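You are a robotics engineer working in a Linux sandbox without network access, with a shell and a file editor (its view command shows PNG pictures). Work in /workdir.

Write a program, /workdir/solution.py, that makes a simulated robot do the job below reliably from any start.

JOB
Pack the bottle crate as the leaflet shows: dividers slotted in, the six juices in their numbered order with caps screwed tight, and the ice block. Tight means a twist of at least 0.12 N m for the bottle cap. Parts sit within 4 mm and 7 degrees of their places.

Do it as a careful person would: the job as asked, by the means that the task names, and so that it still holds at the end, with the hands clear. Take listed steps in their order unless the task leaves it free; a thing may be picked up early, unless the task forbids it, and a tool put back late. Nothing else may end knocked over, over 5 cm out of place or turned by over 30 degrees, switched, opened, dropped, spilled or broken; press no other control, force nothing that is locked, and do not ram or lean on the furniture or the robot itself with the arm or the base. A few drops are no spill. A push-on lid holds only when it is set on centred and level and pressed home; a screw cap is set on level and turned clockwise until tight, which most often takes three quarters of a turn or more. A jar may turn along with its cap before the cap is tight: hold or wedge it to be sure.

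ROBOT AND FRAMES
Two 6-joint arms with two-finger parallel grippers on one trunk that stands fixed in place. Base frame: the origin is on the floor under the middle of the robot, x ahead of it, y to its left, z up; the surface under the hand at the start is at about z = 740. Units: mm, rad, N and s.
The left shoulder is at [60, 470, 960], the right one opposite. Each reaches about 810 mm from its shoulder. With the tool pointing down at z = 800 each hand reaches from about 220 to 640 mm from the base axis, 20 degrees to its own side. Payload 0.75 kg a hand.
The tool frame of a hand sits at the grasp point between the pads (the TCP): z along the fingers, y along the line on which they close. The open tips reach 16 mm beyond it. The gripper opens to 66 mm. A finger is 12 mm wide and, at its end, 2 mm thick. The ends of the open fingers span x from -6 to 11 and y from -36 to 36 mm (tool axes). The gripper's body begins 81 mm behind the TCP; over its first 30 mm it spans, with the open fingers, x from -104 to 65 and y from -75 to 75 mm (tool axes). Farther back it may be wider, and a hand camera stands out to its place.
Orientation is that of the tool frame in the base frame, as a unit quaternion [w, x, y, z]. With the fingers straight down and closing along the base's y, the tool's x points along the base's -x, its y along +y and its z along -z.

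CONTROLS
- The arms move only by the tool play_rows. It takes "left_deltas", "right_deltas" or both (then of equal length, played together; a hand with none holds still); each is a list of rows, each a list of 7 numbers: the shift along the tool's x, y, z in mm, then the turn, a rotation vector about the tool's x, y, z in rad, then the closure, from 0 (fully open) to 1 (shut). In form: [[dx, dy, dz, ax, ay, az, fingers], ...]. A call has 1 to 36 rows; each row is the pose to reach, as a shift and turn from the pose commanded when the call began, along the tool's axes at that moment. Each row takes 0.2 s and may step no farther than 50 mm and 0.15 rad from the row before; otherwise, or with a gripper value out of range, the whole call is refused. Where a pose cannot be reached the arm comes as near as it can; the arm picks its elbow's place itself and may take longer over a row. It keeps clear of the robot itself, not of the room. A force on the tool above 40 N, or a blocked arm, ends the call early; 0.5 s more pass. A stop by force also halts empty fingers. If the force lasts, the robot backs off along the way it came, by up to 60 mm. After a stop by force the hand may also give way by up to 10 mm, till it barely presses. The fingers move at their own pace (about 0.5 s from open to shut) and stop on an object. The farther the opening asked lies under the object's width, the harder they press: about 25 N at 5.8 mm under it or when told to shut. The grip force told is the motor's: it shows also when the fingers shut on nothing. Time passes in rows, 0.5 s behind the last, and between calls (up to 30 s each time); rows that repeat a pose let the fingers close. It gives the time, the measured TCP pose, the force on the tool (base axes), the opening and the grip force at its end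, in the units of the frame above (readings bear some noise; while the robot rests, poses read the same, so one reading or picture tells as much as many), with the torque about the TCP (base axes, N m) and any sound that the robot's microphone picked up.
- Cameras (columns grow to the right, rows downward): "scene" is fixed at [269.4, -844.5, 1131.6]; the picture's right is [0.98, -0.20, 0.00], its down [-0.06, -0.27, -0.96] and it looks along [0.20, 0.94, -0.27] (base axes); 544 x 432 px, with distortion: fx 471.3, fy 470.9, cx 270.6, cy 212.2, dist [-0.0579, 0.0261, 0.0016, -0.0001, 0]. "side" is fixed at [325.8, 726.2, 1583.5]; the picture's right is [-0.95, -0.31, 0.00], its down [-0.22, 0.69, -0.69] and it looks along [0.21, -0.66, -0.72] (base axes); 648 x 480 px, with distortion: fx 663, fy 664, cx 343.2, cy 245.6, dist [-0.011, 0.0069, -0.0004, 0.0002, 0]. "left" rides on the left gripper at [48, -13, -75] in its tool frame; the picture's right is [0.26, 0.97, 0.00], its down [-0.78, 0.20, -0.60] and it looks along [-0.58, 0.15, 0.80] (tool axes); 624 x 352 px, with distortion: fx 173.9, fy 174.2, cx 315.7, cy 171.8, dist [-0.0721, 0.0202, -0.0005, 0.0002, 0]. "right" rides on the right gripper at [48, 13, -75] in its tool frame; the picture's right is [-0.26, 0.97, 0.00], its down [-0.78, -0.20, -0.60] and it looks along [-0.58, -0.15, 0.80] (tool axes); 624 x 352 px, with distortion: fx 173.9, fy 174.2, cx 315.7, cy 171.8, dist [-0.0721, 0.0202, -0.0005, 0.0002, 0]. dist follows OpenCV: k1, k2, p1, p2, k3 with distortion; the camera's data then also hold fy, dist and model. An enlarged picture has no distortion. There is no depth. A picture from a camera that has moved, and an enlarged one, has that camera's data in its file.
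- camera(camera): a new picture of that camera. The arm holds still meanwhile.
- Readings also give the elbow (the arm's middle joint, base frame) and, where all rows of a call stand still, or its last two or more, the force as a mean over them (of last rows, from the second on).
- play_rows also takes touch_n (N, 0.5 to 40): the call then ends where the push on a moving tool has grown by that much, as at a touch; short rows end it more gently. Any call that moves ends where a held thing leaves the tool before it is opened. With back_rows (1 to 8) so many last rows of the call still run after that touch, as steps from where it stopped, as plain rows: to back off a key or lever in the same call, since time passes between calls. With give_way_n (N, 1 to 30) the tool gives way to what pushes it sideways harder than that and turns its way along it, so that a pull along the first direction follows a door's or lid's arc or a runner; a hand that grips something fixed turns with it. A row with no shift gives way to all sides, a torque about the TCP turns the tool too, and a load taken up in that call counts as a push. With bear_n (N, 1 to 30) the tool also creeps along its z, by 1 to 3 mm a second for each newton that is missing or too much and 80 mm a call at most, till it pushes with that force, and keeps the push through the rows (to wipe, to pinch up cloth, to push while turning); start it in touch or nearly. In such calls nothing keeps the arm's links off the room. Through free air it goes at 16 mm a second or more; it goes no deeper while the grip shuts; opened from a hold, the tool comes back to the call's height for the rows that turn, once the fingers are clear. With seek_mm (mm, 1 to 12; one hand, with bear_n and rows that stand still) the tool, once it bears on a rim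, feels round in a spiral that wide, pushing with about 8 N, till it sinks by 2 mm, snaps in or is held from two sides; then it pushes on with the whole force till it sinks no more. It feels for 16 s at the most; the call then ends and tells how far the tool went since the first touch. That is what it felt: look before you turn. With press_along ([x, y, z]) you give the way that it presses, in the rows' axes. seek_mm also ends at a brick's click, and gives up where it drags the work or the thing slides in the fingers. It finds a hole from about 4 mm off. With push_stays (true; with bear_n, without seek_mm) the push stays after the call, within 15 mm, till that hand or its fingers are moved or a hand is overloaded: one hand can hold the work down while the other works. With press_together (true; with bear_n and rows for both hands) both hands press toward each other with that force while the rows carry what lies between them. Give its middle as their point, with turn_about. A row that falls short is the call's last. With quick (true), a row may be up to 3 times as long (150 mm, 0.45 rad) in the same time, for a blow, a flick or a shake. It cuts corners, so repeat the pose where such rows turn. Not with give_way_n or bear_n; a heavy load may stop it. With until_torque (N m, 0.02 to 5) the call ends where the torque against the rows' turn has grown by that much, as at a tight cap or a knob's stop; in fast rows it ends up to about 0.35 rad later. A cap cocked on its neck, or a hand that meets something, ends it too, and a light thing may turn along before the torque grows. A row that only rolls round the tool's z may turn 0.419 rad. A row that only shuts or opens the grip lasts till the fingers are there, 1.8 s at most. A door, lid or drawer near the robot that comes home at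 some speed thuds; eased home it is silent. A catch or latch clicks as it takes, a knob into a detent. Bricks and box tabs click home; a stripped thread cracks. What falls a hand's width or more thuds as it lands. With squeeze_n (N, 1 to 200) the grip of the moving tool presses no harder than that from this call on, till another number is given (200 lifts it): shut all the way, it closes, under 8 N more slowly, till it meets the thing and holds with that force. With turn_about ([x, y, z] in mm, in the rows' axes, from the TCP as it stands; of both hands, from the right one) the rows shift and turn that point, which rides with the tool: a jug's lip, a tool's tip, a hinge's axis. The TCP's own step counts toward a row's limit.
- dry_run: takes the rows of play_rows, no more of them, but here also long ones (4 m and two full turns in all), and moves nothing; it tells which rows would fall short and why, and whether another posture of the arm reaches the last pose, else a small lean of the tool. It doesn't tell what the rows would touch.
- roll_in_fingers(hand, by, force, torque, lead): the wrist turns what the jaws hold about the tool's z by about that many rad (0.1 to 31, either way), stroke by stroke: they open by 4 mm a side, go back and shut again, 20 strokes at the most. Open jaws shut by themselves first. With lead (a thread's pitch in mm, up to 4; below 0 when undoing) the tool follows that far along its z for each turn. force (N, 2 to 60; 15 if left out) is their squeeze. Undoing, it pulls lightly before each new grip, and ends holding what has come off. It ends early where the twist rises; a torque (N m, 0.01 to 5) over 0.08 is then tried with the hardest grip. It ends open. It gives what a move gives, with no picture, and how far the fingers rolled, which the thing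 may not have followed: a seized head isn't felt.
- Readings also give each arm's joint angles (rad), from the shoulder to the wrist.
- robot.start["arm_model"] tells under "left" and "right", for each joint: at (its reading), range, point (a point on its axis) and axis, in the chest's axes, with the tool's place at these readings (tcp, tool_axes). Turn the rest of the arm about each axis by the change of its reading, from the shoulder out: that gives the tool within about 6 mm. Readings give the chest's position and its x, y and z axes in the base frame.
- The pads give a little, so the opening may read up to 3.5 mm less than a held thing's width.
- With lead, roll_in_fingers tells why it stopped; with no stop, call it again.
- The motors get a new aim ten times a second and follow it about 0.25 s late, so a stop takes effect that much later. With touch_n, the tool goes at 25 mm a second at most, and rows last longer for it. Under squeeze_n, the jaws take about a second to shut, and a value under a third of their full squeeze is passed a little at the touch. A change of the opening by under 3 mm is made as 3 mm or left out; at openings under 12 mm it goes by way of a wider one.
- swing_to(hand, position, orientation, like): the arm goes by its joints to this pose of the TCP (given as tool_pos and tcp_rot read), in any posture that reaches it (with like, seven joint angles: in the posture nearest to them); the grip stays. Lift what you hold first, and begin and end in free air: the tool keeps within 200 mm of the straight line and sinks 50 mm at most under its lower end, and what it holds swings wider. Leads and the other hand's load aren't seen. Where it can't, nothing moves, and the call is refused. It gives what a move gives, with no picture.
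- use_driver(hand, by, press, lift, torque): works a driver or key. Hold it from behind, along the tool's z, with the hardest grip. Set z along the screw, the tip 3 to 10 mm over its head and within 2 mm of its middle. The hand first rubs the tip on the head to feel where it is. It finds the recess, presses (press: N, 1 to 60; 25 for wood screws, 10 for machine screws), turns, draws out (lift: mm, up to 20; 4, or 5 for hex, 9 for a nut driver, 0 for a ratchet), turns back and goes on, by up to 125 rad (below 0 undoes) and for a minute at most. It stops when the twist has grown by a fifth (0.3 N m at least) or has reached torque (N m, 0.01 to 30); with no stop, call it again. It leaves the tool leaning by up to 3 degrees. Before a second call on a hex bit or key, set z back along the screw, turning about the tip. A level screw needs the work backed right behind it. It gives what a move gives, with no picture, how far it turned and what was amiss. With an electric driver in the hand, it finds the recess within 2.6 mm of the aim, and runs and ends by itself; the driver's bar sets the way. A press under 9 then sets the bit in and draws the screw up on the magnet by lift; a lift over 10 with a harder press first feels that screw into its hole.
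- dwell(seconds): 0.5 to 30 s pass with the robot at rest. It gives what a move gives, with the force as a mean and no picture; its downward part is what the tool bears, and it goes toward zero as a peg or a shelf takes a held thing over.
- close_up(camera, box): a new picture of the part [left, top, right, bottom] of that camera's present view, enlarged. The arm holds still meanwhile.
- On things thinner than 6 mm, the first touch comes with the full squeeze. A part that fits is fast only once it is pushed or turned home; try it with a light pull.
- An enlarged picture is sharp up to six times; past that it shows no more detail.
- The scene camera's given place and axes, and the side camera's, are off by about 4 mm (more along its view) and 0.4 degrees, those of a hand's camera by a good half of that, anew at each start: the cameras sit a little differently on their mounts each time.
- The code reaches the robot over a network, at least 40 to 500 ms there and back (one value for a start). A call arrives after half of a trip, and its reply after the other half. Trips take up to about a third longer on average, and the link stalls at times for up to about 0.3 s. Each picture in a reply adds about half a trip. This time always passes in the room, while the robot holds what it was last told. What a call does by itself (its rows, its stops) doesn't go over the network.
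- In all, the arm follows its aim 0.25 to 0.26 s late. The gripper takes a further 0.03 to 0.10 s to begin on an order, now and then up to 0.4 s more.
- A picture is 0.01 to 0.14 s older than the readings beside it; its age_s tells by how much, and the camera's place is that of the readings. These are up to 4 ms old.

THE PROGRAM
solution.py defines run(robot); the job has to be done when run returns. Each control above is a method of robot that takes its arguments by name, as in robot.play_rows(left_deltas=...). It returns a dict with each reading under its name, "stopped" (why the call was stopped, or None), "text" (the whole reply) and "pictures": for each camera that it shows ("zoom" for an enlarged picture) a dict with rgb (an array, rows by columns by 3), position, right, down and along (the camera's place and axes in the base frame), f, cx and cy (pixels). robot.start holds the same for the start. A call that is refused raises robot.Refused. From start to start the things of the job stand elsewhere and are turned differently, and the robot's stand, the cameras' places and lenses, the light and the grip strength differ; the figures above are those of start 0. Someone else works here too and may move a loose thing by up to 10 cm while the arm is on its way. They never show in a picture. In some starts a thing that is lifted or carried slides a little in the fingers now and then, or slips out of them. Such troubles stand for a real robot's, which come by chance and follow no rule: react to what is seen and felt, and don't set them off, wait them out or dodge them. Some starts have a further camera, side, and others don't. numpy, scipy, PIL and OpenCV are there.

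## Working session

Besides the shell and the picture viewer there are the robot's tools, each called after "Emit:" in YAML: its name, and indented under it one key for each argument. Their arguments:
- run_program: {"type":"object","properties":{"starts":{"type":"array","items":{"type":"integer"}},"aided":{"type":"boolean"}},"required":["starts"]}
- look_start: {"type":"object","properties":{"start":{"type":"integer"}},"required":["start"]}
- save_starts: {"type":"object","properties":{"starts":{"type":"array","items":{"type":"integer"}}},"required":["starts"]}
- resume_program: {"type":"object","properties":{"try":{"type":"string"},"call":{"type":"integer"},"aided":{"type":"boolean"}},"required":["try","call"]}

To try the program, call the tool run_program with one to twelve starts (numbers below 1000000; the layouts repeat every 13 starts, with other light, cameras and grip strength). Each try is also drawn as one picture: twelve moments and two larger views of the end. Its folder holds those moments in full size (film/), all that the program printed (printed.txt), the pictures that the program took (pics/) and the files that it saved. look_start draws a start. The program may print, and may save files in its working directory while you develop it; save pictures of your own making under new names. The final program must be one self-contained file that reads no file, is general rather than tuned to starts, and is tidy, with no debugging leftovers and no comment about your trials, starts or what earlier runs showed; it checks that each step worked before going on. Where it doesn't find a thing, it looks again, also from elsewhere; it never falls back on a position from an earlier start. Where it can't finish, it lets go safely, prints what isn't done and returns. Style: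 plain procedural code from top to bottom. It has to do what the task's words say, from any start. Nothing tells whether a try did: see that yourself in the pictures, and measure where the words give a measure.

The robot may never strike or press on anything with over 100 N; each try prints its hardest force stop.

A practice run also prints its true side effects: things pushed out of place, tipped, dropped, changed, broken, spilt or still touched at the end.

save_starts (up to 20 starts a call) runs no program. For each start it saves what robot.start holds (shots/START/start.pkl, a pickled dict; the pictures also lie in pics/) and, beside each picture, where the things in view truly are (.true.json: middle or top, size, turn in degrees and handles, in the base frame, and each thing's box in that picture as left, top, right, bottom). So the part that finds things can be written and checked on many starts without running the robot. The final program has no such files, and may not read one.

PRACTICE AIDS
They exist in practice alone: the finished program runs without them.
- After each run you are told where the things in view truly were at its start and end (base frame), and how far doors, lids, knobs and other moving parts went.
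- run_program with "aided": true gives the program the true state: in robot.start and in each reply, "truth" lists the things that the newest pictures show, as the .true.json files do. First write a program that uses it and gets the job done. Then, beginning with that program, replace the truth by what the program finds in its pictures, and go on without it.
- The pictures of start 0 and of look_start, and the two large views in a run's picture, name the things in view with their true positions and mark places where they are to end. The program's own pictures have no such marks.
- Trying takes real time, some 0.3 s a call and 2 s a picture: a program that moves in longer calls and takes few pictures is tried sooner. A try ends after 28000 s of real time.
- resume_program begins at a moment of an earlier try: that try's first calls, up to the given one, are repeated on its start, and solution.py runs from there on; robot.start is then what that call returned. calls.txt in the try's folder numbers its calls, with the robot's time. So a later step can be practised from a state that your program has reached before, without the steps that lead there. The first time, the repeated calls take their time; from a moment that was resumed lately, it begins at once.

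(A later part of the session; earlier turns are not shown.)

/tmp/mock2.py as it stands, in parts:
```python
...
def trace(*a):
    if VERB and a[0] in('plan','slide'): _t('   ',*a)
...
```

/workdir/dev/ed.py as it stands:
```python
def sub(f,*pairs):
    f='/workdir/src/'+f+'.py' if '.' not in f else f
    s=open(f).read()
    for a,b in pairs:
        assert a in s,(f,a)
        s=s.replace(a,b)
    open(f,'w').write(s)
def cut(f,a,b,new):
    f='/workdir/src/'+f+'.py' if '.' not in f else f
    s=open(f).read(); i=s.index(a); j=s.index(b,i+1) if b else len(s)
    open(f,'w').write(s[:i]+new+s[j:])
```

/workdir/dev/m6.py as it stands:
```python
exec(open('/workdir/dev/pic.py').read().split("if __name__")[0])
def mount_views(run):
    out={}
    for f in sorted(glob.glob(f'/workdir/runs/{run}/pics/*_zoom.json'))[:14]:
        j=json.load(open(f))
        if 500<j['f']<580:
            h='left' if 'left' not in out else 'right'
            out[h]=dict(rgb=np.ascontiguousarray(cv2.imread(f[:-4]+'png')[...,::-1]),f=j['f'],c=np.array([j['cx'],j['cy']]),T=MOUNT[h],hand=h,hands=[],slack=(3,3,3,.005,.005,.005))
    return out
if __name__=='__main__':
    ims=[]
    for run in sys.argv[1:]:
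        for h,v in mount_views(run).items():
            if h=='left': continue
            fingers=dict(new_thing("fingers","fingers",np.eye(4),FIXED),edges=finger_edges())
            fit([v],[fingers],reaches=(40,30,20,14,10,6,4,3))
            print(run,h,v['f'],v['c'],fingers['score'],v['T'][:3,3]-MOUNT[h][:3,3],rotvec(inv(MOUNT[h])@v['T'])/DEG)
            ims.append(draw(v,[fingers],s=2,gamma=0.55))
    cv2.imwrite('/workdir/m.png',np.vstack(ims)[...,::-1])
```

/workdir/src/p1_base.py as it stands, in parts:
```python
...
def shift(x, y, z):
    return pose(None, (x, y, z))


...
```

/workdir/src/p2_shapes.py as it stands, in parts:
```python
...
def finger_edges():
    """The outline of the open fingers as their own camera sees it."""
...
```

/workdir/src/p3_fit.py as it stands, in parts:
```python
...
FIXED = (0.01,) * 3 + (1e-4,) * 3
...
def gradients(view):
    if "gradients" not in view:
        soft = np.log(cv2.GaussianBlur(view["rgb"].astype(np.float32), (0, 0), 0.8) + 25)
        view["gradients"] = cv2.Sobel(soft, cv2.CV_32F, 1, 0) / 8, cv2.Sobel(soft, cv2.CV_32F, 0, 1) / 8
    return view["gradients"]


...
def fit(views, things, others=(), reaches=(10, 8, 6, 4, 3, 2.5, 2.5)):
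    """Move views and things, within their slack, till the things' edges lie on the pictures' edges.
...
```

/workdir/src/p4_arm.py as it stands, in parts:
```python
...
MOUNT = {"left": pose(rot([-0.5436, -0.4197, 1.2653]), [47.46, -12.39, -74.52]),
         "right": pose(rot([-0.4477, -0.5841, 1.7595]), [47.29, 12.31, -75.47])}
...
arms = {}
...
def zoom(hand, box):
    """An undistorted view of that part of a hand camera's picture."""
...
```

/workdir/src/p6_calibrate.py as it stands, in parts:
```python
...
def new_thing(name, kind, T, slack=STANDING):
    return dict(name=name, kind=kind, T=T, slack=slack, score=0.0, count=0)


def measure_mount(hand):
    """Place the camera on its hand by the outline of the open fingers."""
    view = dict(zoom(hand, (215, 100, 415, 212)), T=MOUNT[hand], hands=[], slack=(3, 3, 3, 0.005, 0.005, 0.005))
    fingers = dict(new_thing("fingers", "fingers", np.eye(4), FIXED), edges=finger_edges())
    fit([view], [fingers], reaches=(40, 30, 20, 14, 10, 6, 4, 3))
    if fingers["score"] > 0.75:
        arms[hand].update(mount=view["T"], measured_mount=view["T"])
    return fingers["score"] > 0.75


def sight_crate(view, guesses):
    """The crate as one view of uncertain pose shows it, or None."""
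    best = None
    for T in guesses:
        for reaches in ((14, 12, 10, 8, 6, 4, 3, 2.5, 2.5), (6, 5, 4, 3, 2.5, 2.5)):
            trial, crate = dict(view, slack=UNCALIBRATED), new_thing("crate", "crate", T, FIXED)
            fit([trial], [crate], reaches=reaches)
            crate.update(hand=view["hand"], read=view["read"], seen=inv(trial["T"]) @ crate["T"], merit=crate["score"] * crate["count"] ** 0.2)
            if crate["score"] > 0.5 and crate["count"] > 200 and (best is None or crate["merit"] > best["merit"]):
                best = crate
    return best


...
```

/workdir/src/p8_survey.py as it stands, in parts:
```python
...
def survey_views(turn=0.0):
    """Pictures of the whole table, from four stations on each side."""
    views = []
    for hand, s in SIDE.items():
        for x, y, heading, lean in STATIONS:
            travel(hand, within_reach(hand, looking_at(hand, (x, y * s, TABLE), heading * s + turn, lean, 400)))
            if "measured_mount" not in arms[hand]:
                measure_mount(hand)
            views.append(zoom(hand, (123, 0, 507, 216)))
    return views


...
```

```bash
cd /workdir; cat dev/m7.py; cat dev/ed.py; cat build.py; cat dev/harness.py
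```

```text
import os
exec(open('/workdir/dev/m6.py').read().split("if __name__=='__main__':\n    ims")[0])
runs={}
for d in sorted(glob.glob('/workdir/runs/0[3-5]*_start*')): 
    if os.path.exists(d+'/out.txt') and 'sightings' in open(d+'/out.txt').readline(): runs[d.split('_start')[1]]=d.split('/')[-1]
for run in runs.values():
  for h,v0 in mount_views(run).items():
    gradients(v0); out=[]
    t=time.time()
    for step in [np.zeros(3),*(5*np.eye(3)),*(-5*np.eye(3))]:
        v=dict(v0,T=shift(*step)@MOUNT[h])
        fingers=dict(new_thing("fingers","fingers",np.eye(4),FIXED),edges=finger_edges())
        fit([v],[fingers],reaches=(40,30,20,14,10,6,4,3)); out.append((fingers['score'],v['T']))
    b=max(out,key=lambda o:o[0])
    print(run,h[0],np.array([o[0] for o in out]),(b[1][:3,3]-MOUNT[h][:3,3]).round(1),(b[1][:3,3]-out[0][1][:3,3]).round(1),'%.1f'%(time.time()-t))
def sub(f,*pairs):
    f='/workdir/src/'+f+'.py' if '.' not in f else f
    s=open(f).read()
    for a,b in pairs:
        assert a in s,(f,a)
        s=s.replace(a,b)
    open(f,'w').write(s)
def cut(f,a,b,new):
    f='/workdir/src/'+f+'.py' if '.' not in f else f
    s=open(f).read(); i=s.index(a); j=s.index(b,i+1) if b else len(s)
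    open(f,'w').write(s[:i]+new+s[j:])
import glob,sys,re
src=''.join(open(f).read() for f in sorted(glob.glob('/workdir/src/p*.py')))
if len(sys.argv)>1 and sys.argv[1]=='final':
    src=''.join(l for l in src.splitlines(True) if '#DBG' not in l)
else:
    src+=open('/workdir/dev/harness.py').read()
    if len(sys.argv)>1: src+=open(sys.argv[1]).read()
compile(src,'solution.py','exec')
open('/workdir/solution.py','w').write(src);print(len(src.splitlines()),'lines')


# ================= development harness
import pickle as _pk, time as _tm, traceback as _tb, os as _os, json as _js
np.set_printoptions(precision=1, suppress=True, linewidth=200)
_out = open('out.txt', 'w')
_S = dict(n=0, truth=None, pics=0)
def _fmt(a):
    if isinstance(a, float): return '%.2f' % a
    if isinstance(a, np.ndarray) and a.shape == (4, 4): return '<%.1f %.1f %.1f y%.1f t%.1f>' % (*a[:3, 3], yaw_of(a) / DEG, min(tilt_of(a), PI - tilt_of(a)) / DEG)
    return str(a)
def trace(*a):
    print('#%d t%.0f c%.0f' % (_S['n'], link.get('now', {}).get('t', 0), _tm.process_time()), *[_fmt(x) for x in a], file=_out, flush=True)
class _Proxy:
    def __init__(s, r): s._r = r; s.start = r.start; s.Refused = r.Refused
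    def __getattr__(s, k):
        f = getattr(s._r, k)
        def g(**kw):
            _S['n'] += 1
            r = f(**kw)
            if r.get('truth'): _S['truth'] = r['truth']
            if r.get('stopped'): trace('STOPPED', k, r['stopped'])
            for key in r:
                if 'sound' in key: trace('SOUND', r[key])
            return r
        return g
def checkpoint(tag):
    _pk.dump(dict(arms=arms, world=world, link={k: v for k, v in link.items() if k not in ('robot', 'now', 'views', 'lenses')}), open('state_%d.pkl' % _S['n'], 'wb'))
    trace('CHECKPOINT', tag)
def restore(robot, path):
    d = _pk.load(open(path, 'rb')); arms.update(d['arms']); [a.setdefault('evidence', np.tile([[10.0, 0, 10], [0, 10, 10]], (6, 1, 1))) for a in arms.values()]; world.clear(); world.update(d['world']); link.update(d['link']); link.update(robot=robot, now=robot.start); link['clutter'] = None if isinstance(link['clutter'], np.ndarray) else link['clutter']
    _S['n'] = int(path.split('_')[-1][:-4])
    link['lenses'] = _pk.load(open('/workdir/shots/%d/start.pkl' % (int(path.split('_start')[1].split('/')[0]) % 20), 'rb'))['pictures']
def draw(view, things, others=()):
    img = (255 * (view['rgb'] / 255.) ** 0.7).astype(np.uint8)
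    oo = [t for t in things if t['kind'] in SOLIDS] + [o for o in others if all(o.get('name') != t.get('name') for t in things)]
    for t in things:
        e = seen_edges(view, t, oo)
        if len(e):
            for x, y in project_edges(view, t['T'], e)[2].round().astype(int): img[y, x] = (0, 255, 0) if t['kind'] in ('crate', 'rack', 'cap') else (255, 0, 255)
    return img
def show(tag, views, things, others=()):
    _S['pics'] += 1
    ims = [draw(v, things, others) for v in views]; h = max(i.shape[0] for i in ims)
    cv2.imwrite('o%03d_%d_%s.jpg' % (_S['pics'], _S['n'], tag.replace(' ', '')), np.hstack([np.pad(i, ((0, h - i.shape[0]), (0, 0), (0, 0))) for i in ims])[..., ::-1], [1, 92])
def keep(tag, obj):
    def slim(o):
        if isinstance(o, dict): return {k: slim(v) for k, v in o.items() if k not in ('gradients', 'colours') and not isinstance(k, tuple)}
        if isinstance(o, (list, tuple)): return type(o)(slim(v) for v in o)
        return o
    _pk.dump(slim(obj), open('k_%d_%s.pkl' % (_S['n'], tag.replace(' ', '')), 'wb'))
_KIND = {'bottle crate': 'crate', 'long divider': 'long', 'short divider': 'short', 'ice block': 'ice', 'juice bottle': 'bottle', 'bottle cap': 'cap'}
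def truth_error(thing):
    L = _S['truth'] or []
    L = [t for t in (L['things'] if isinstance(L, dict) else L) if _KIND.get(t['name']) == thing['kind']]
    if not L: return ''
    c = apply(thing['T'], (0, 0, HEIGHT[thing['kind']] / 2)); t = min(L, key=lambda t: norm(c - t['centre']))
    return 'TRUE %s y%s t%s err %s %.1f' % (t['centre'], t['yaw'], t['tilt'], c - t['centre'], wrap(yaw_of(thing['T']) / DEG - t['yaw'], 90 if thing['kind'] == 'bottle' else 180))
_REC = []
def record(*a):
    import sys
    _REC.append((_S['n'], [sys._getframe(k).f_code.co_name for k in (2, 3, 4)], arms[a[0]]['held'], link['now'][a[0] + '_contact_force']) + a)
_run = run
def run(robot):
    robot = _Proxy(robot); _S['truth'] = robot.start.get('truth')
    try:
        dev_run(robot)
    except Exception:
        trace('EXC', _tb.format_exc()); print('EXC', _tb.format_exc()[-300:])
    trace('END'); _pk.dump(_REC, open('rec.pkl', 'wb'))
def dev_run(robot): _run(robot)
START=int(_os.getcwd().split('_start')[1])
def resume(robot, run, call): restore(robot, '/workdir/runs/%s_start%d/state_%d.pkl' % (run, START, call))
```

```bash
cd /workdir; cat > /tmp/e.py <<'EOF'
exec(open('dev/ed.py').read())
cut('p6_calibrate','def measure_mount(hand):','def sight_crate','''def measure_mount(hand):
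    """Place the camera on its hand by the outline of the open fingers; of all tries the best fit is kept."""
    picture = zoom(hand, (215, 100, 415, 212))
    gradients(picture)
    for step in np.vstack([np.zeros(3), 5 * np.eye(3), -5 * np.eye(3)]):
        view = dict(picture, T=shift(*step) @ MOUNT[hand], hands=[], slack=(3, 3, 3, 0.005, 0.005, 0.005))
        fingers = dict(new_thing("fingers", "fingers", np.eye(4), FIXED), edges=finger_edges())
        fit([view], [fingers], reaches=(40, 30, 20, 14, 10, 6, 4, 3))
        if fingers["score"] > arms[hand].get("mount_score", 0.75):
            arms[hand].update(mount=view["T"], measured_mount=view["T"], mount_score=fingers["score"])
    trace("mount", hand, arms[hand].get("mount_score", 0.0), arms[hand]["mount"][:3, 3] - MOUNT[hand][:3, 3])  #DBG


''')
sub('p8_survey',('''            if "measured_mount" not in arms[hand]:
''','''            if "crate" not in world and arms[hand].get("mount_score", 0.0) < 0.92:
'''))
EOF
python3 /tmp/e.py; grep -n "def gradients" -A14 src/p3_fit.py; grep -n "def zoom" -A28 src/p4_arm.py src/p3_fit.py src/p5_plan.py| head -80
```

```text
38:def gradients(view):
39-    if "gradients" not in view:
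40-        soft = np.log(cv2.GaussianBlur(view["rgb"].astype(np.float32), (0, 0), 0.8) + 25)
41-        view["gradients"] = cv2.Sobel(soft, cv2.CV_32F, 1, 0) / 8, cv2.Sobel(soft, cv2.CV_32F, 0, 1) / 8
42-    return view["gradients"]
43-
44-
45-def hidden(P, eye, T, blocks, shrink=0.3):
46-    """Which points have one of the blocks between them and the eye."""
47-    back = inv(T)
48-    eye = apply(back, eye)
49-    d = (apply(back, P) - eye).T[:, None]
50-    d = 1 / np.where(np.abs(d) < 1e-9, 1e-9, d).astype(np.float32)
51-    a, b = ((side - eye).T[..., None].astype(np.float32) * d for side in (blocks[:, 0] + shrink, blocks[:, 1] - shrink))
52-    enter, leave = np.minimum(a, b).max(0), np.maximum(a, b).min(0)
src/p4_arm.py:182:def zoom(hand, box):
src/p4_arm.py-183-    """An undistorted view of that part of a hand camera's picture."""
src/p4_arm.py-184-    picture = link["robot"].close_up(camera=hand, box=[int(v) for v in box])["pictures"]["zoom"]
src/p4_arm.py-185-    u, _, vt = np.linalg.svd(np.array([picture["right"], picture["down"], picture["along"]], float).T)
src/p4_arm.py-186-    read = inverse(hand, pose(u @ vt, picture["position"]) @ inv(MOUNT[hand]), np.inf)
src/p4_arm.py-187-    T = camera_pose(hand, read + arms[hand]["offset"])
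src/p4_arm.py-188-    return dict(rgb=picture["rgb"], f=picture["f"], c=np.array([picture["cx"], picture["cy"]]), T=T, believed=T, hand=hand, read=read,
src/p4_arm.py-189-                slack=CALIBRATED, hands=[(inv(arms[hand]["mount"]), finger_blocks(width(hand))), hand_blocks(OTHER[hand], T)])
src/p4_arm.py-190-
src/p4_arm.py-191-
src/p4_arm.py:192:def zoom_on(hand, points, margin=12.0):
src/p4_arm.py-193-    """A view that holds these points, with a margin in mm round them."""
src/p4_arm.py-194-    lens = link["lenses"][hand]
src/p4_arm.py-195-    size = np.array(lens["rgb"].shape[1::-1])
src/p4_arm.py-196-    Y = apply(inv(camera_pose(hand, joints(hand))), points)
src/p4_arm.py-197-    Y[:, 2] = np.maximum(Y[:, 2], 40)
src/p4_arm.py-198-    x = np.clip(Y[:, :2] / Y[:, 2:], -1.6, 1.6)
src/p4_arm.py-199-    r2 = (x * x).sum(1, keepdims=True)
src/p4_arm.py-200-    u = x * (1 + lens["dist"][0] * r2 + lens["dist"][1] * r2 * r2) * lens["f"] + (lens["cx"], lens["cy"])
src/p4_arm.py-201-    pad = margin * lens["f"] / Y[:, 2:]
src/p4_arm.py-202-    low, high = (u - pad).min(0), (u + pad).max(0)
src/p4_arm.py-203-    half = size / 2 * np.clip(((high - low) / size).max(), 1 / 6, 0.7)
src/p4_arm.py-204-    middle = np.clip((low + high) / 2, half, size - half)
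src/p4_arm.py-205-    return zoom(hand, [*(middle - half), *(middle + half)])
src/p4_arm.py-206-
src/p4_arm.py-207-
src/p4_arm.py-208-def corners(thing):
src/p4_arm.py-209-    low, high = SOLIDS[thing["kind"]][:, 0].min(0), SOLIDS[thing["kind"]][:, 1].max(0)
src/p4_arm.py-210-    return apply(thing["T"], [(x, y, z) for x in (low[0], high[0]) for y in (low[1], high[1]) for z in (low[2], high[2])])
src/p4_arm.py-211-
src/p4_arm.py-212-
src/p4_arm.py-213-def looking_at(hand, point, heading, lean, distance, roll=0.0):
src/p4_arm.py-214-    """The tool pose that has the point in the part of the picture that the fingers leave free."""
src/p4_arm.py-215-    T = tool_at((0, 0, 0), heading, lean) @ upright(0, 0, 0, roll)
src/p4_arm.py-216-    return shift(*(np.asarray(point) - apply(T @ arms[hand]["mount"], distance * np.array([0, -0.45, 0.89])))) @ T
src/p4_arm.py-217-
src/p4_arm.py-218-
```

```bash
cd /workdir; cat src/pz_job.py
```

```text
# ---------------------------------------------------------------- the steps of the job

RIM = HEIGHT["crate"] - FLOOR
RISE = {"long": RIM + 8, "short": RIM + 8, "bottle": 138.0, "ice": 142.0, "cap": 142.0}
SEARCH = ((0, 0, 0), (0, 0, 0), (0, 0, 0), (0, 1.3, 0), (0, -1.3, 0), (0, 0, 1), (0, 0, -1), (1.3, 0, 0), (-1.3, 0, 0))
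AIM = {"long": 0.9, "short": 0.9, "bottle": 1.3, "ice": 1.3, "cap": 2.5}


def awkwardness(crate, slack=0.0):
    """How hard a crate in this pose is to pack; None if the hands can't do it."""
    divider_hand = nearest_hand(world["rack"]["T"][:3, 3])
    cells, ice = seat_places(crate, "bottle"), seat_places(crate, "ice")
    slots = [] if all(map(packed, DIVIDERS)) else seat_places(crate, "long") + seat_places(crate, "short")
    if (corners(dict(kind="crate", T=crate))[:, 0].min() < PLATFORM[0] + 35 - slack
            or any(reach_to(nearest_hand(p), p) > UPRIGHT_REACH - 10 + slack for p in cells + ice)
            or any(reach_to(divider_hand, p) > UPRIGHT_REACH + slack for p in slots)):
        return None
    cost = sum(np.clip((reach_to(nearest_hand(world[name]["T"][:3, 3]), p) - 560) / 120, 0, 1.2) ** 2 for name, p in zip(BOTTLES, cells))
    able = {hand: sum(reach_to(hand, p) < UPRIGHT_REACH - 10 for p in cells) for hand in SIDE}
    return cost + 2 * sum(max(sum(nearest_hand(world[name]["T"][:3, 3]) == hand for name in CAPS) - able[hand], 0) for hand in SIDE)


def clear_and_slide(name, handle, options):
    """Slide a thing to the best of the goals, after setting aside what is in the way."""

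    def examine(option):
        near = obstacles(swept(name, option["goal"]), around(name), 12)
        return None if near is None or gap_to_clutter(swept(name, option["goal"])) < 10 else 1.5 * len(near)

    for option in itertools.islice(best_first(options, examine), 15):
        goal = option["goal"]
        plan = with_room(name, lambda: plan_slide(name, handle, goal), goal if name == "crate" else world["crate"]["T"])
        if plan:
            return slide_thing(plan)
    raise Trouble(f"the {name} can't be brought within reach")


def bring_crate_near():
    start = level(world["crate"]["T"])
    if awkwardness(start, 15 if packed("long") else 10) is not None:
        return
    options = []
    for x, y, _ in table_grid((380, 0), (100, 200), 20):
        for turn in np.radians([0, -15, 15, -30, 30, -45, 45, -60, 60]):
            goal = upright(x, y, TABLE, yaw_of(start) + turn)
            cost = awkwardness(goal)
            if cost is not None:
                options.append(dict(goal=goal, cost=cost + abs(turn) + norm(goal[:3, 3] - start[:3, 3]) / 200))
    clear_and_slide("crate", "crate", options)


def seats_for(name, seat):
    turns = {"bottle": 4, "cap": 12}.get(world[name]["kind"], 2)
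    return [seat @ upright(0, 0, 0, 2 * PI * k / turns) for k in range(turns)]


def bring_rack_near():
    """Slide the rack till the dividers in it can be taken with the fingers square on them."""
    start, hand = level(world["rack"]["T"]), nearest_hand(world["rack"]["T"][:3, 3])
    inside = [thing for thing in world.values() if thing.get("base") == "rack"]
    world["rack"].setdefault("home", start)
    options = []
    for x, y, _ in table_grid(start[:2, 3], (180, 180), 12):
        for turn in np.radians([0, -12, 12, -24, 24]):
            goal = upright(x, y, TABLE, yaw_of(start) + turn)
            far = goal @ max(inside, key=lambda thing: reach_to(hand, thing["T"][:3, 3]))["seat"]
            if 520 < reach_to(hand, far[:3, 3]) < 670:
                leans = [lean for lean in LEANS[:3] for heading in (0, PI)
                         if reach_to(hand, wrist_of(far @ pinch((0, 0, 48), heading, lean))) < REACH - 22]
                if leans:
                    options.append(dict(goal=goal, cost=norm(goal[:3, 3] - start[:3, 3]) / 60 + abs(turn) + 2 * leans[0]))
    clear_and_slide("rack", min(inside, key=lambda thing: reach_to(hand, thing["T"][:3, 3]))["name"], options)


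def rack_displacement():
    """How far the rack stands from where it was taken, as a share of what is still tidy."""
    now, home = level(world["rack"]["T"]), world["rack"].get("home", level(world["rack"]["T"]))
    return max(norm(now[:3, 3] - home[:3, 3]) / 44, angle_between(now, home) / (26 * DEG))


def return_rack():
    for _ in range(2):
        rack, away = world["rack"], rack_displacement()
        plans = (plan_slide("rack", "rack", between(rack["home"], level(rack["T"]), share / away)) for share in (0.2, 0.45, 0.7, 0.85) if away > 1)
        plan = next((plan for plan in plans if plan and not plan["obstacles"]), None)
        if plan:
            slide_thing(plan)


# ---------------------------------------------------------------- putting things in

def seat_pose(hand, base, seat):
    """Where the held thing is to be; a cap keeps the turn about its axis that it has."""
    T, held = world[base]["T"] @ seat, held_things()[0]
    return T @ upright(0, 0, 0, yaw_of(inv(T) @ held["T"])) if held["kind"] == "cap" else T


def off_seat(hand, base, seat):
    return inv(seat_pose(hand, base, seat)) @ held_things()[0]["T"]


def hold_at(hand, base, seat):
    return tool_for(hand, seat_pose(hand, base, seat))


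def check_held(hand, base):
    for _ in range(2):
        if measure_held(hand, True, None if base == "crate" else base):
            return
        carry(hand, raised(tool(hand), 6), 6)
    raise Trouble(f"the {arms[hand]['held']} was not seen in the fingers")


def line_up(hand, base, seat, within):
    """Hold the thing at this seat in the air, by what both cameras see."""
    for _ in range(4):
        check_held(hand, base)
        D = off_seat(hand, base, seat)
        foot = corners(dict(held_things()[0], T=np.eye(4)))[::2]
        error = np.abs(apply(D, foot) - foot).max(0)
        trace("line up", D[:3, 3], rotvec(D) / DEG)  #DBG
        if error[:2].max() < within and error[2] < 2 + within and angle_between(D, np.eye(4)) < within * 1.5 * DEG:
            return
        goal = hold_at(hand, base, seat)
        carry(hand, goal, 8)
        settle(hand, goal, 0.5 * within, 2)


def lower(hand, base, seat, step):
    """Bring the held thing to the seat; tells how far it stays above it."""
    goal = hold_at(hand, base, seat)
    carry(hand, goal, step, False)
    trace("lowered", seat[2, 3], tool(hand)[:3, 3] - goal[:3, 3], link["now"][hand + "_contact_force"])  #DBG
    return tool(hand)[2, 3] - goal[2, 3]


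def foot_over(hand, seat):
    """The corners of the held thing's foot in the frame of this seat, as the cameras show them."""
    check_held(hand, "crate")
    foot = corners(dict(held_things()[0], T=off_seat(hand, "crate", seat)))[::2]
    trace("entered", foot[:, 2].max(), foot.mean(0), foot[:2].mean(0), foot[2:].mean(0))  #DBG
    return foot


def pass_rim(hand, seat):
    """Lower the held thing a little way into the crate; tells whether it got in, and along which way to try it next."""
    if arms[hand]["held"] not in DIVIDERS:
        entry = raised(seat, RIM - 13)
        return lower(hand, "crate", entry, 5) <= 4 and foot_over(hand, entry)[:, 2].max() < 8, 0.0
    entry = raised(seat, RIM - 10)
    lower(hand, "crate", entry, 5)
    foot = foot_over(hand, entry)
    high, low = foot[foot[:, 2].argmax()], foot[foot[:, 2].argmin()]
    one_end_on_rim = high[2] > 7.8 and low[2] < high[2] - 3
    return high[2] < 4 and np.abs(foot[:, 1]).max() < 7, -np.sign(high[0]) * one_end_on_rim


def ease_down(hand, seat, drop):
    """Lower the held thing from below the rim to its seat in short steps; tells whether nothing held it up."""
    heights = np.linspace(RIM - 13, drop - 2, 4 if drop else 5)[1:]
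    return all(lower(hand, "crate", raised(seat, height), 6) < (9 if height == heights[-1] else 5) for height in heights)


def enter(hand, plan):
    """Line the held thing up over its seat in the crate and ease it in; where it catches, try a little to each side."""
    kind, seat, along = world[plan["name"]]["kind"], plan["seat"], 0.0
    for x, y, turn in SEARCH:
        aim = seat @ upright(x + along, y, 0, turn * DEG)
        line_up(hand, "crate", raised(aim, RIM + 8), AIM[kind])
        arms[hand]["plan"]["entered"], way = pass_rim(hand, aim)
        if arms[hand]["plan"]["entered"] and ease_down(hand, aim, plan["drop"]):
            return
        trace("CAUGHT", way)  #DBG
        arms[hand]["plan"]["entered"], along = False, np.clip(along + 1.2 * way, -3, 3)
        carry(hand, within_reach(hand, raised(tool(hand), RIM + 12 - off_seat(hand, "crate", seat)[2, 3])), 8, False)
    raise Trouble(f"the {plan['name']} does not go in")


def seat_error(hand, name, seat):
    """How a thing that was let go in the crate lies in the frame of its seat; None if it is not seen there."""
    thing = dict(world[name], slack=(2, 2, 6, 0.05, 0.05, 0.1))
    points = THING_BALLS[thing["kind"]][::2, :3]
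    views = look_into_crate(hand, thing, apply(thing["T"], points[points[:, 2] > 50]))
    guesses = [world["crate"]["T"] @ raised(seat, z) for z in (0, 6, 12)]
    thing = best_fit(views, thing, guesses, in_the_way(name), ((6, 5, 4, 3, 2.5),))
    refine_together(views, [thing])
    D = inv(world["crate"]["T"] @ seat) @ thing["T"]
    trace("seated", name, len(views), D[:3, 3], rotvec(D) / DEG, thing["score"], thing["count"], thing["spread"][:3], truth_error(thing))  #DBG
    return D if thing["score"] > 0.8 * GOOD[thing["kind"]] else None


def plan_into_crate(name, seat):
    kind = world[name]["kind"]
    plan = plan_move(name, seats_for(name, world["crate"]["T"] @ seat), RISE[kind], 1.0 if name in DIVIDERS else 0.65, 36 if kind == "ice" else 0)
    return plan and dict(plan, seat=inv(world["crate"]["T"]) @ plan["goal"])


def note_packed(name, seat):
    world[name].update(base="crate", seat=seat)
    put_down(name, world["crate"]["T"] @ seat)


def press_home(hand, name, seat, error):
    """Push a divider or the ice block down with the shut fingers, near its higher end."""
    kind = world[name]["kind"]
    top = world["crate"]["T"] @ seat @ shift(-math.copysign(0.25 * HALF_LENGTH[kind], error[0, 2]), 0, HEIGHT[kind])
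    things, rise = others_than(name), error[2, 3] + 15
    for lean, heading in itertools.product(LEANS[:3], np.radians([90, 270, 0, 180])):
        goal = top @ tool_at((0, 0, 0), heading, lean) @ shift(-FINGER_X, 0, -TIP)
        if strain(hand, (goal, raised(goal, rise + 45))) is not None and gap_to_things(coming_to(hand, goal, 0), things) > 1.5:
            set_fingers(hand, 0)
            travel(hand, raised(goal, rise + 45))
            slide(hand, raised(goal, rise), 15)
            settle(hand, raised(goal, rise))
            slide(hand, raised(goal, -6), 4, False)
            slide(hand, raised(goal, rise + 45), 15)
            set_fingers(hand, OPENING)
            return


def put_in_crate(plan):
    name, hand, seat = plan["name"], plan["hand"], plan["seat"]
    kind = world[name]["kind"]
    if name in DIVIDERS:
        send_to_rest(OTHER[hand])
    make_room(hand, [inverse(hand, hold_at(hand, "crate", raised(seat, plan["drop"])), np.inf)])
    travel(hand, hold_at(hand, "crate", raised(seat, RISE[kind])))
    if RISE[kind] > RIM + 8:
        line_up(hand, "crate", raised(seat, RISE[kind]), 4.0)
        lower(hand, "crate", raised(seat, RIM + 8), 15)
    enter(hand, plan)
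    note_packed(let_go(hand, 6 if plan["drop"] else 10), seat)
    set_fingers(hand, OPENING)
    for _ in range(2):
        error = seat_error(hand, name, seat)
        if error is None or kind == "bottle" or error[2, 3] + HALF_LENGTH[kind] * abs(error[0, 2]) < 3.5:
            break
        trace("PRESS HOME", name)  #DBG
        press_home(hand, name, seat, error)


# ---------------------------------------------------------------- screwing caps on

CAP_ON, CAP_TIGHT, CAP_HOLD = 119.0, 115.5, 19.0
LEAD, THREAD = 0.47, 7.5
PRESS = 3.0
ROLL = 2.65
WRIST_STIFFNESS = 8.5
TIGHT = 0.28
WEDGED = 19.5 * DEG
HOOK = 18 * DEG


def roll_of(hand):
    """The wrist's angle, clockwise from above."""
    return -SIDE[hand] * joints(hand)[5]


def twist(hand, angle, sink=0.0):
    """Push the tool so far down, then turn it clockwise; tells the torque against it."""
    aim = arms[hand]["aim"] @ shift(0, 0, sink)
    steps = int(abs(angle) / 0.39) + 1
    stopped = play(hand, ([aim] if sink else []) + [aim @ upright(0, 0, 0, angle * min(i + 1, steps) / steps) for i in range(steps + 1)])
    if stopped:
        raise Trouble(f"the {hand} hand was stopped while turning: {stopped}")
    lag = -SIDE[hand] * (inverse(hand, arms[hand]["aim"], np.inf)[5] - link["now"][hand + "_joint angles"][6])
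    return (WRIST_STIFFNESS * lag + link["now"][hand + "_moment"][2]) / 2


def over_cap(hand, bottle, turned):
    """The tool's pose over the middle of the bottle's cell, at the height of a cap that was turned so far."""
    height = max(CAP_ON - LEAD * turned, CAP_TIGHT) + CAP_HOLD
    return tool_at(apply(world["crate"]["T"], (*CELLS[BOTTLES.index(bottle) + 1], FLOOR + height)), yaw_of(tool(hand) @ pose(rot_y(PI))))


def regrip(hand, bottle, turned):
    """With the fingers open round the cap, wind the wrist back and grip it."""
    set_fingers(hand, THICKNESS["cap"] + 12)
    settle(hand, over_cap(hand, bottle, turned), 2.0, 2)
    twist(hand, -ROLL - roll_of(hand))
    settle(hand, over_cap(hand, bottle, turned), 1.0)
    trace("centred", tool(hand)[:3, 3] - over_cap(hand, bottle, turned)[:3, 3])  #DBG
    take_hold(hand, cap_of(bottle), THICKNESS["cap"])


def tighten(hand, bottle, turned):
    """Turn the cap till it is tight; tells by how much, or None if it never gets tight."""
    torques = [0.0]
    for _ in range(60):
        step = 0.1 if torques[-1] > 0.13 else 0.3 if 6.2 < turned < 12 else 1.05 if turned < 6.2 else 0.6
        if roll_of(hand) + step > ROLL + 0.1 or (turned < 6.2 and roll_of(hand) > ROLL - 0.6):
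            regrip(hand, bottle, turned)
        torques.append(twist(hand, step, LEAD * step * (turned < THREAD)))
        turned += step
        if torques[-1] > TIGHT or min(torques[-4:]) > 0.19:
            trace("tight", turned, np.round(torques, 2).tolist(), "z", tool(hand)[2, 3], link["now"][hand + "_contact_force"])  #DBG
            return turned
    return None


def straighten(hand):
    """A bottle turns along with its cap till it wedges in its cell; turn it back. Tells whether the cap stayed tight.

    Freeing a bottle that is wedged hard can ease its cap, so the cap is first turned home once more, gently.
    """
    wedged = roll_of(hand)
    twist(hand, -WEDGED)
    again = twist(hand, wedged - roll_of(hand))
    torques = twist(hand, -0.5 * WEDGED - 0.04), twist(hand, wedged - WEDGED - roll_of(hand))
    trace("straighten", np.round((again, *torques), 2).tolist())  #DBG
    return min(torques) > -0.13


def cap_height(hand, bottle):
    """How high the cap sits on its bottle, as the cameras show it; None if they don't."""
    cap = dict(world[cap_of(bottle)], slack=(2, 2, 3, 0.01, 0.01, 0.01))
    views = look_into_crate(hand, cap, apply(world[bottle]["T"], np.vstack([ring(24, (70, 90)), ring(CAP_RADIUS, (115, 135))])))
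    standing = fit_standing(views, bottle, np.radians([0, -10, 10]))
    cap = best_fit(views, cap, [raised(standing["T"], CAP_TIGHT + z) for z in (0, 3)], in_the_way(cap["name"]), ((6, 5, 4, 3, 2.5),))
    refine_together(views, [standing, cap])
    height = (inv(standing["T"]) @ cap["T"])[2, 3]
    trace("capped", bottle, len(views), height, cap["score"], standing["score"], truth_error(cap), truth_error(standing), truth_error(world["crate"]))  #DBG
    return height if cap["score"] > 0.8 * GOOD["cap"] and standing["score"] > 0.8 * GOOD["bottle"] else None


def plan_cap(bottle, cap, hand):
    return plan_move(cap, seats_for(cap, raised(level(world[bottle]["T"], TABLE + FLOOR), CAP_ON)), 35, max_lean=0.01, hands=[hand])


def hook_over(hand, bottle):
    """Tip the cap, catch the neck with its low edge, level it about that edge and press it down."""
    top = seat_pose(hand, bottle, shift(0, 0, HEIGHT["bottle"]))
    low = top[:3, :3].T @ tool(hand)[:3, 1] * (1, 1, 0)
    low *= math.copysign(1 / norm(low), top[:3, :3] @ low @ (SHOULDER[hand] - top[:3, 3]))
    axis, pull, ahead = cross(np.array([0, 0, 1.0]), low), top[:3, :3] @ low, np.zeros(3)

    def edge_at(out, z, tilt):
        return tool_for(hand, top @ pose(rot(tilt * axis), (NECK_RADIUS + 1 + out) * low + (0, 0, z)) @ shift(*-(NECK_RADIUS + 1) * low))

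    stages = [edge_at(4, 5, HOOK), edge_at(3.5, -3, HOOK), edge_at(-2.5, -4.5, HOOK), edge_at(-3.5, -6, 0.7 * HOOK), edge_at(-3, -7, 0.2 * HOOK),
              edge_at(0, CAP_ON - HEIGHT["bottle"] - PRESS, 0)]
    carry(hand, stages[0], 8)
    settle(hand, stages[0], 1.0, 2)
    for stage in stages[1:]:
        carry(hand, shift(*ahead) @ stage, 3, False)
        if stage is stages[2]:
            lag = stage[:3, 3] - tool(hand)[:3, 3]
            ahead = np.clip(0.8 * (lag - pull * (lag @ pull)), -3, 3)
        trace("stage", tool(hand)[:3, 3] - stage[:3, 3], "low", top[:3, :3] @ low)  #DBG
    trace("hooked", tool(hand)[:3, 3] - stages[-1][:3, 3], link["now"][hand + "_contact_force"])  #DBG
    if not measure_held(hand, True, bottle):
        return tool(hand)[2, 3] - stages[-1][2, 3] < PRESS + 2
    D = off_seat(hand, bottle, shift(0, 0, CAP_ON))
    trace("sits", D[:3, 3], tilt_of(D) / DEG)  #DBG
    return D[2, 3] < 4 and tilt_of(D) < 9 * DEG and norm(D[:2, 3]) < 10


def wound_back(hand, T):
    """The tool's pose T, rolled so that the wrist has all its clockwise turn ahead."""
    return T @ upright(0, 0, 0, -ROLL + SIDE[hand] * inverse(hand, T, np.inf)[5])


def set_cap_on(plan, bottle):
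    hand, cap, seat = plan["hand"], plan["name"], shift(0, 0, CAP_ON)
    pick(plan)
    travel(hand, wound_back(hand, tool_for(hand, raised(plan["goal"], 30))))
    for within in (AIM["cap"], 1.5, 1.5):
        line_up(hand, bottle, raised(seat, 22), within)
        if hook_over(hand, bottle):
            break
        trace("REHOOK")  #DBG
        carry(hand, hold_at(hand, bottle, raised(seat, 22)), 6, False)
    else:
        raise Trouble(f"the cap did not go on the {bottle}")
    arms[hand].update(held=None, grip=None)
    world[cap].update(base=bottle, seat=seat, T=world[bottle]["T"] @ seat, turned=0.6)
    twist(hand, 0.6)
    slide(hand, over_cap(hand, bottle, 2.0), free=False)


def grip_cap(hand, bottle, turned):
    """Come down on a cap that sits on its bottle and grip it."""
    set_fingers(hand, THICKNESS["cap"] + 12)
    slide(hand, over_cap(hand, bottle, turned), 10)
    regrip(hand, bottle, turned)


def screw_tight(hand, bottle):
    """Screw down the cap that the hand grips and leave the bottle square in its cell; in doubt, grip and try it again."""
    cap = world[cap_of(bottle)]
    for attempt in range(3):
        turned = tighten(hand, bottle, cap["turned"])
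        if turned is None:
            raise Trouble(f"the cap of the {bottle} does not get tight")
        sure = straighten(hand) and (turned > THREAD or turned < cap["turned"] + 1.2)
        cap.update(turned=turned, seat=shift(0, 0, CAP_TIGHT), T=raised(world[bottle]["T"], CAP_TIGHT))
        set_fingers(hand, THICKNESS["cap"] + 12)
        settle(hand, over_cap(hand, bottle, turned), 2.5, 1)
        slide(hand, within_reach(hand, raised(tool(hand), 45)), 15)
        set_fingers(hand, OPENING)
        height = cap_height(hand, bottle)
        if attempt == 2 or (sure and (attempt or (height is not None and height < CAP_TIGHT + 3))):
            break
        trace("RETIGHTEN", sure, height)  #DBG
        grip_cap(hand, bottle, turned)
    cap["tight"] = True


def go_back_to_cap(bottle):
    """Finish a cap that was set on but not seen to be tight."""
    hand, cap = nearest_hand(world[bottle]["T"][:3, 3]), world[cap_of(bottle)]
    travel(hand, wound_back(hand, tool_at(apply(cap["T"], (0, 0, CAP_HOLD + 45)))))
    look_into_crate(hand, cap, corners(cap))
    grip_cap(hand, bottle, cap["turned"])
    screw_tight(hand, bottle)


# ---------------------------------------------------------------- the job

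def packed(name):
    return world.get(name, {}).get("base") == "crate"


def cap_of(bottle):
    return next((name for name, thing in world.items() if thing.get("base") == bottle), None)


def capped(bottle):
    return world.get(cap_of(bottle), {}).get("tight", False)


def take_for_crate(name, seat):
    """Pick a thing up for its seat; if no hand can do both in one go, bring the thing nearer first."""
    for last_try in (False, False, True):
        plan = with_room(name, lambda: plan_into_crate(name, seat), world["crate"]["T"])
        if plan or last_try:
            break
        if world[name].get("base") == "rack":
            bring_rack_near()
        else:
            set_aside(name, users_of(name, world["crate"]["T"]), world["crate"]["T"])
    if plan is None:
        raise Trouble(f"no hand can put the {name} in")
    pick(plan)
    return plan


def pack(name, seat):
    if not packed(name):
        put_in_crate(next((arm["plan"] for arm in arms.values() if arm["held"] == name), None) or take_for_crate(name, seat))
        checkpoint(name)  #DBG


def upright_hands(name):
    """The hands that reach a thing with their fingers straight down."""
    place, reach = world[name]["T"][:3, 3], UPRIGHT_REACH + 12 * (name in CAPS)
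    return [hand for hand in SIDE if reach_to(hand, place) < reach] or [nearest_hand(place)]


def cap_next_bottle():
    """Cap the bottle and take the cap that leave the most choice for the rest."""

    def effort(choice):
        bottle, cap, hand = choice
        far = reach_to(hand, world[cap]["T"][:3, 3])
        return (5 * (far > UPRIGHT_REACH + 12) + 5 * (hand not in upright_hands(cap))
                + len(upright_hands(bottle)) + 0.5 * len(upright_hands(cap)) + far / 1000)

    choices = sorted(((bottle, cap, hand) for bottle in BOTTLES if not cap_of(bottle) for hand in upright_hands(bottle)
                      for cap in CAPS if not world[cap].get("base")), key=effort)
    plans = ((plan_cap(*choice), choice) for choice in choices if effort(choice) < 5)
    bottle, cap, hand = next((choice for plan, choice in plans if plan and not plan["obstacles"]), choices[0])
    for last_try in (False, False, True):
        plan = with_room(cap, lambda: plan_cap(bottle, cap, hand), world["crate"]["T"])
        if plan or last_try:
            break
        set_aside(cap, [hand], world["crate"]["T"])
    if plan is None:
        raise Trouble(f"no hand can cap the {bottle}")
    set_cap_on(plan, bottle)
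    screw_tight(hand, bottle)
    checkpoint(cap)  #DBG


def pack_crate():
    """All the steps that are not done yet, in the leaflet's order."""
    bring_crate_near()
    if len(empty_hands()) == 2:
        free_the_shut_in(world["crate"]["T"])
    for name, seat in zip(DIVIDERS, SEATS["long"] + SEATS["short"]):
        pack(name, seat)
    for name, (x, y) in zip(BOTTLES, CELLS.values()):
        pack(name, shift(x, y, FLOOR))
    while not all(map(capped, BOTTLES)):
        loose = next((bottle for bottle in BOTTLES if cap_of(bottle) and not capped(bottle)), None)
        if loose:
            go_back_to_cap(loose)
        else:
            cap_next_bottle()
    pack("ice", SEATS["ice"][0])
    return_rack()


# ---------------------------------------------------------------- setbacks and the end

SETBACKS, REPEATS = 16, 4


def back_off(hand):
    """Take a hand clear of the things: upward with what it holds, else with opened fingers."""
    arm = arms[hand]
    if arm["held"] and not still_holds(hand):
        held_things()
        world[arm["held"]]["lost"] = arm["plan"]
        arm.update(held=None, grip=None)
    if arm["held"]:
        foot = corners(held_things()[0])[:, 2].min()
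        over_crate = gap_to_things(moved_balls(held_things()[0]["T"], THING_BALLS[held_things()[0]["kind"]]) * (1, 1, 0, 0) + (0, 0, TABLE, 0),
                                   [world["crate"]]) < 10
        clear = TABLE + (FLOOR + RISE[held_things()[0]["kind"]] if over_crate else LIFT)
        if foot < clear:
            slide(hand, within_reach(hand, raised(tool(hand), clear - foot)), 10)
        return
    if tool(hand)[2, 3] < TABLE + 180:
        set_fingers(hand, width(hand) + 10)
        slide(hand, within_reach(hand, backed(tool(hand))), 15)
    set_fingers(hand, OPENING)


def put_back(hand):
    """Stand what the hand holds where it was taken, or else on the nearest free spot."""
    arm, origin = arms[hand], arms[hand]["plan"]["origin"]
    name, kind = arm["held"], world[arm["held"]]["kind"]
    if name in CAPS:
        arm["grip"] = arm["plan"]["grip"]["T"]
    spots = sorted(table_grid(origin[:2, 3], (240, 240), 24), key=lambda spot: norm(spot - origin[:3, 3]))[1:]
    for goal in [origin] + [upright(*spot, yaw_of(origin)) for spot in spots]:
        G, balls = tool_for(hand, goal), moved_balls(goal, THING_BALLS[kind])
        if strain(hand, (raised(G, -2), raised(G, 25))) is None or too_heavy(hand, shift(*0.03 * (SHOULDER[hand] - G[:3, 3])) @ G, name):
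            continue
        room = min(gap_to_things(np.vstack([balls, coming_to(hand, G, width(hand) + 16)]), others_than()), gap_to_clutter(balls) + 15 * (goal is origin))
        free = room > (2 if goal is origin else 15)
        if free and find_way(hand, joints(hand), raised(G, 25), loaded_fingers(width(hand), kind, arm["grip"]), others_than()):
            set_down(hand, goal)
            set_fingers(hand, OPENING)
            return
    raise Trouble(f"there is no spot for the {name}")


def note_lost(name, plan):
    """A thing that left the fingers over its seat may have fallen into it; a divider else falls back into the rack."""
    hand, seat = plan["hand"], plan.get("seat")
    over_seat = seat is not None and norm((world["crate"]["T"] @ seat - world[name]["T"])[:2, 3]) < 15
    if over_seat and (plan.get("entered") or seat_error(hand, name, seat) is not None):
        note_packed(name, seat)
    elif name in DIVIDERS:
        world[name].update(base="rack", T=world["rack"]["T"] @ world[name]["seat"])


def recover():
    """Free the hands, but for a divider that can't be stood on the table, and find all things anew."""
    for hand in SIDE:
        back_off(hand)
    for hand, arm in arms.items():
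        if arm["held"] and arm["held"] not in DIVIDERS:
            put_back(hand)
    for name in list(world):
        if "lost" in world[name]:
            note_lost(name, world[name].pop("lost"))
    look_again()
    checkpoint("recovered")  #DBG


def finish():
    for hand in SIDE:
        try:
            back_off(hand)
            if arms[hand]["held"]:
                put_back(hand)
            travel(hand, resting_pose(hand))
        except Exception as trouble:
            print(f"The {hand} hand stays where it is: {trouble}.")
    undone = ([f"the {name} is not in the crate" for name in DIVIDERS + BOTTLES + ["ice"] if not packed(name)]
              + [f"the {name} has no tight cap" for name in BOTTLES if not capped(name)]
              + ["the rack is not back in its place"] * ("rack" in world and rack_displacement() > 1.1))
    print("Not done: " + "; ".join(undone) + "." if undone else "The crate is packed.")


def run(robot):
    connect(robot)
    setbacks = []
    while len(setbacks) < SETBACKS and not any(setbacks.count(text) >= REPEATS for text in setbacks):
        try:
            if "crate" not in world:
                look_round()
                checkpoint("survey")  #DBG
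            else:
                recover()
            pack_crate()
            break
        except Exception as trouble:
            setbacks.append(str(trouble))
            print(f"Setback: {trouble}.")
            trace("SETBACK", repr(trouble), [f.name + str(f.lineno) for f in _tb.extract_tb(trouble.__traceback__)][2:])  #DBG
            checkpoint("setback")  #DBG
    finish()
```

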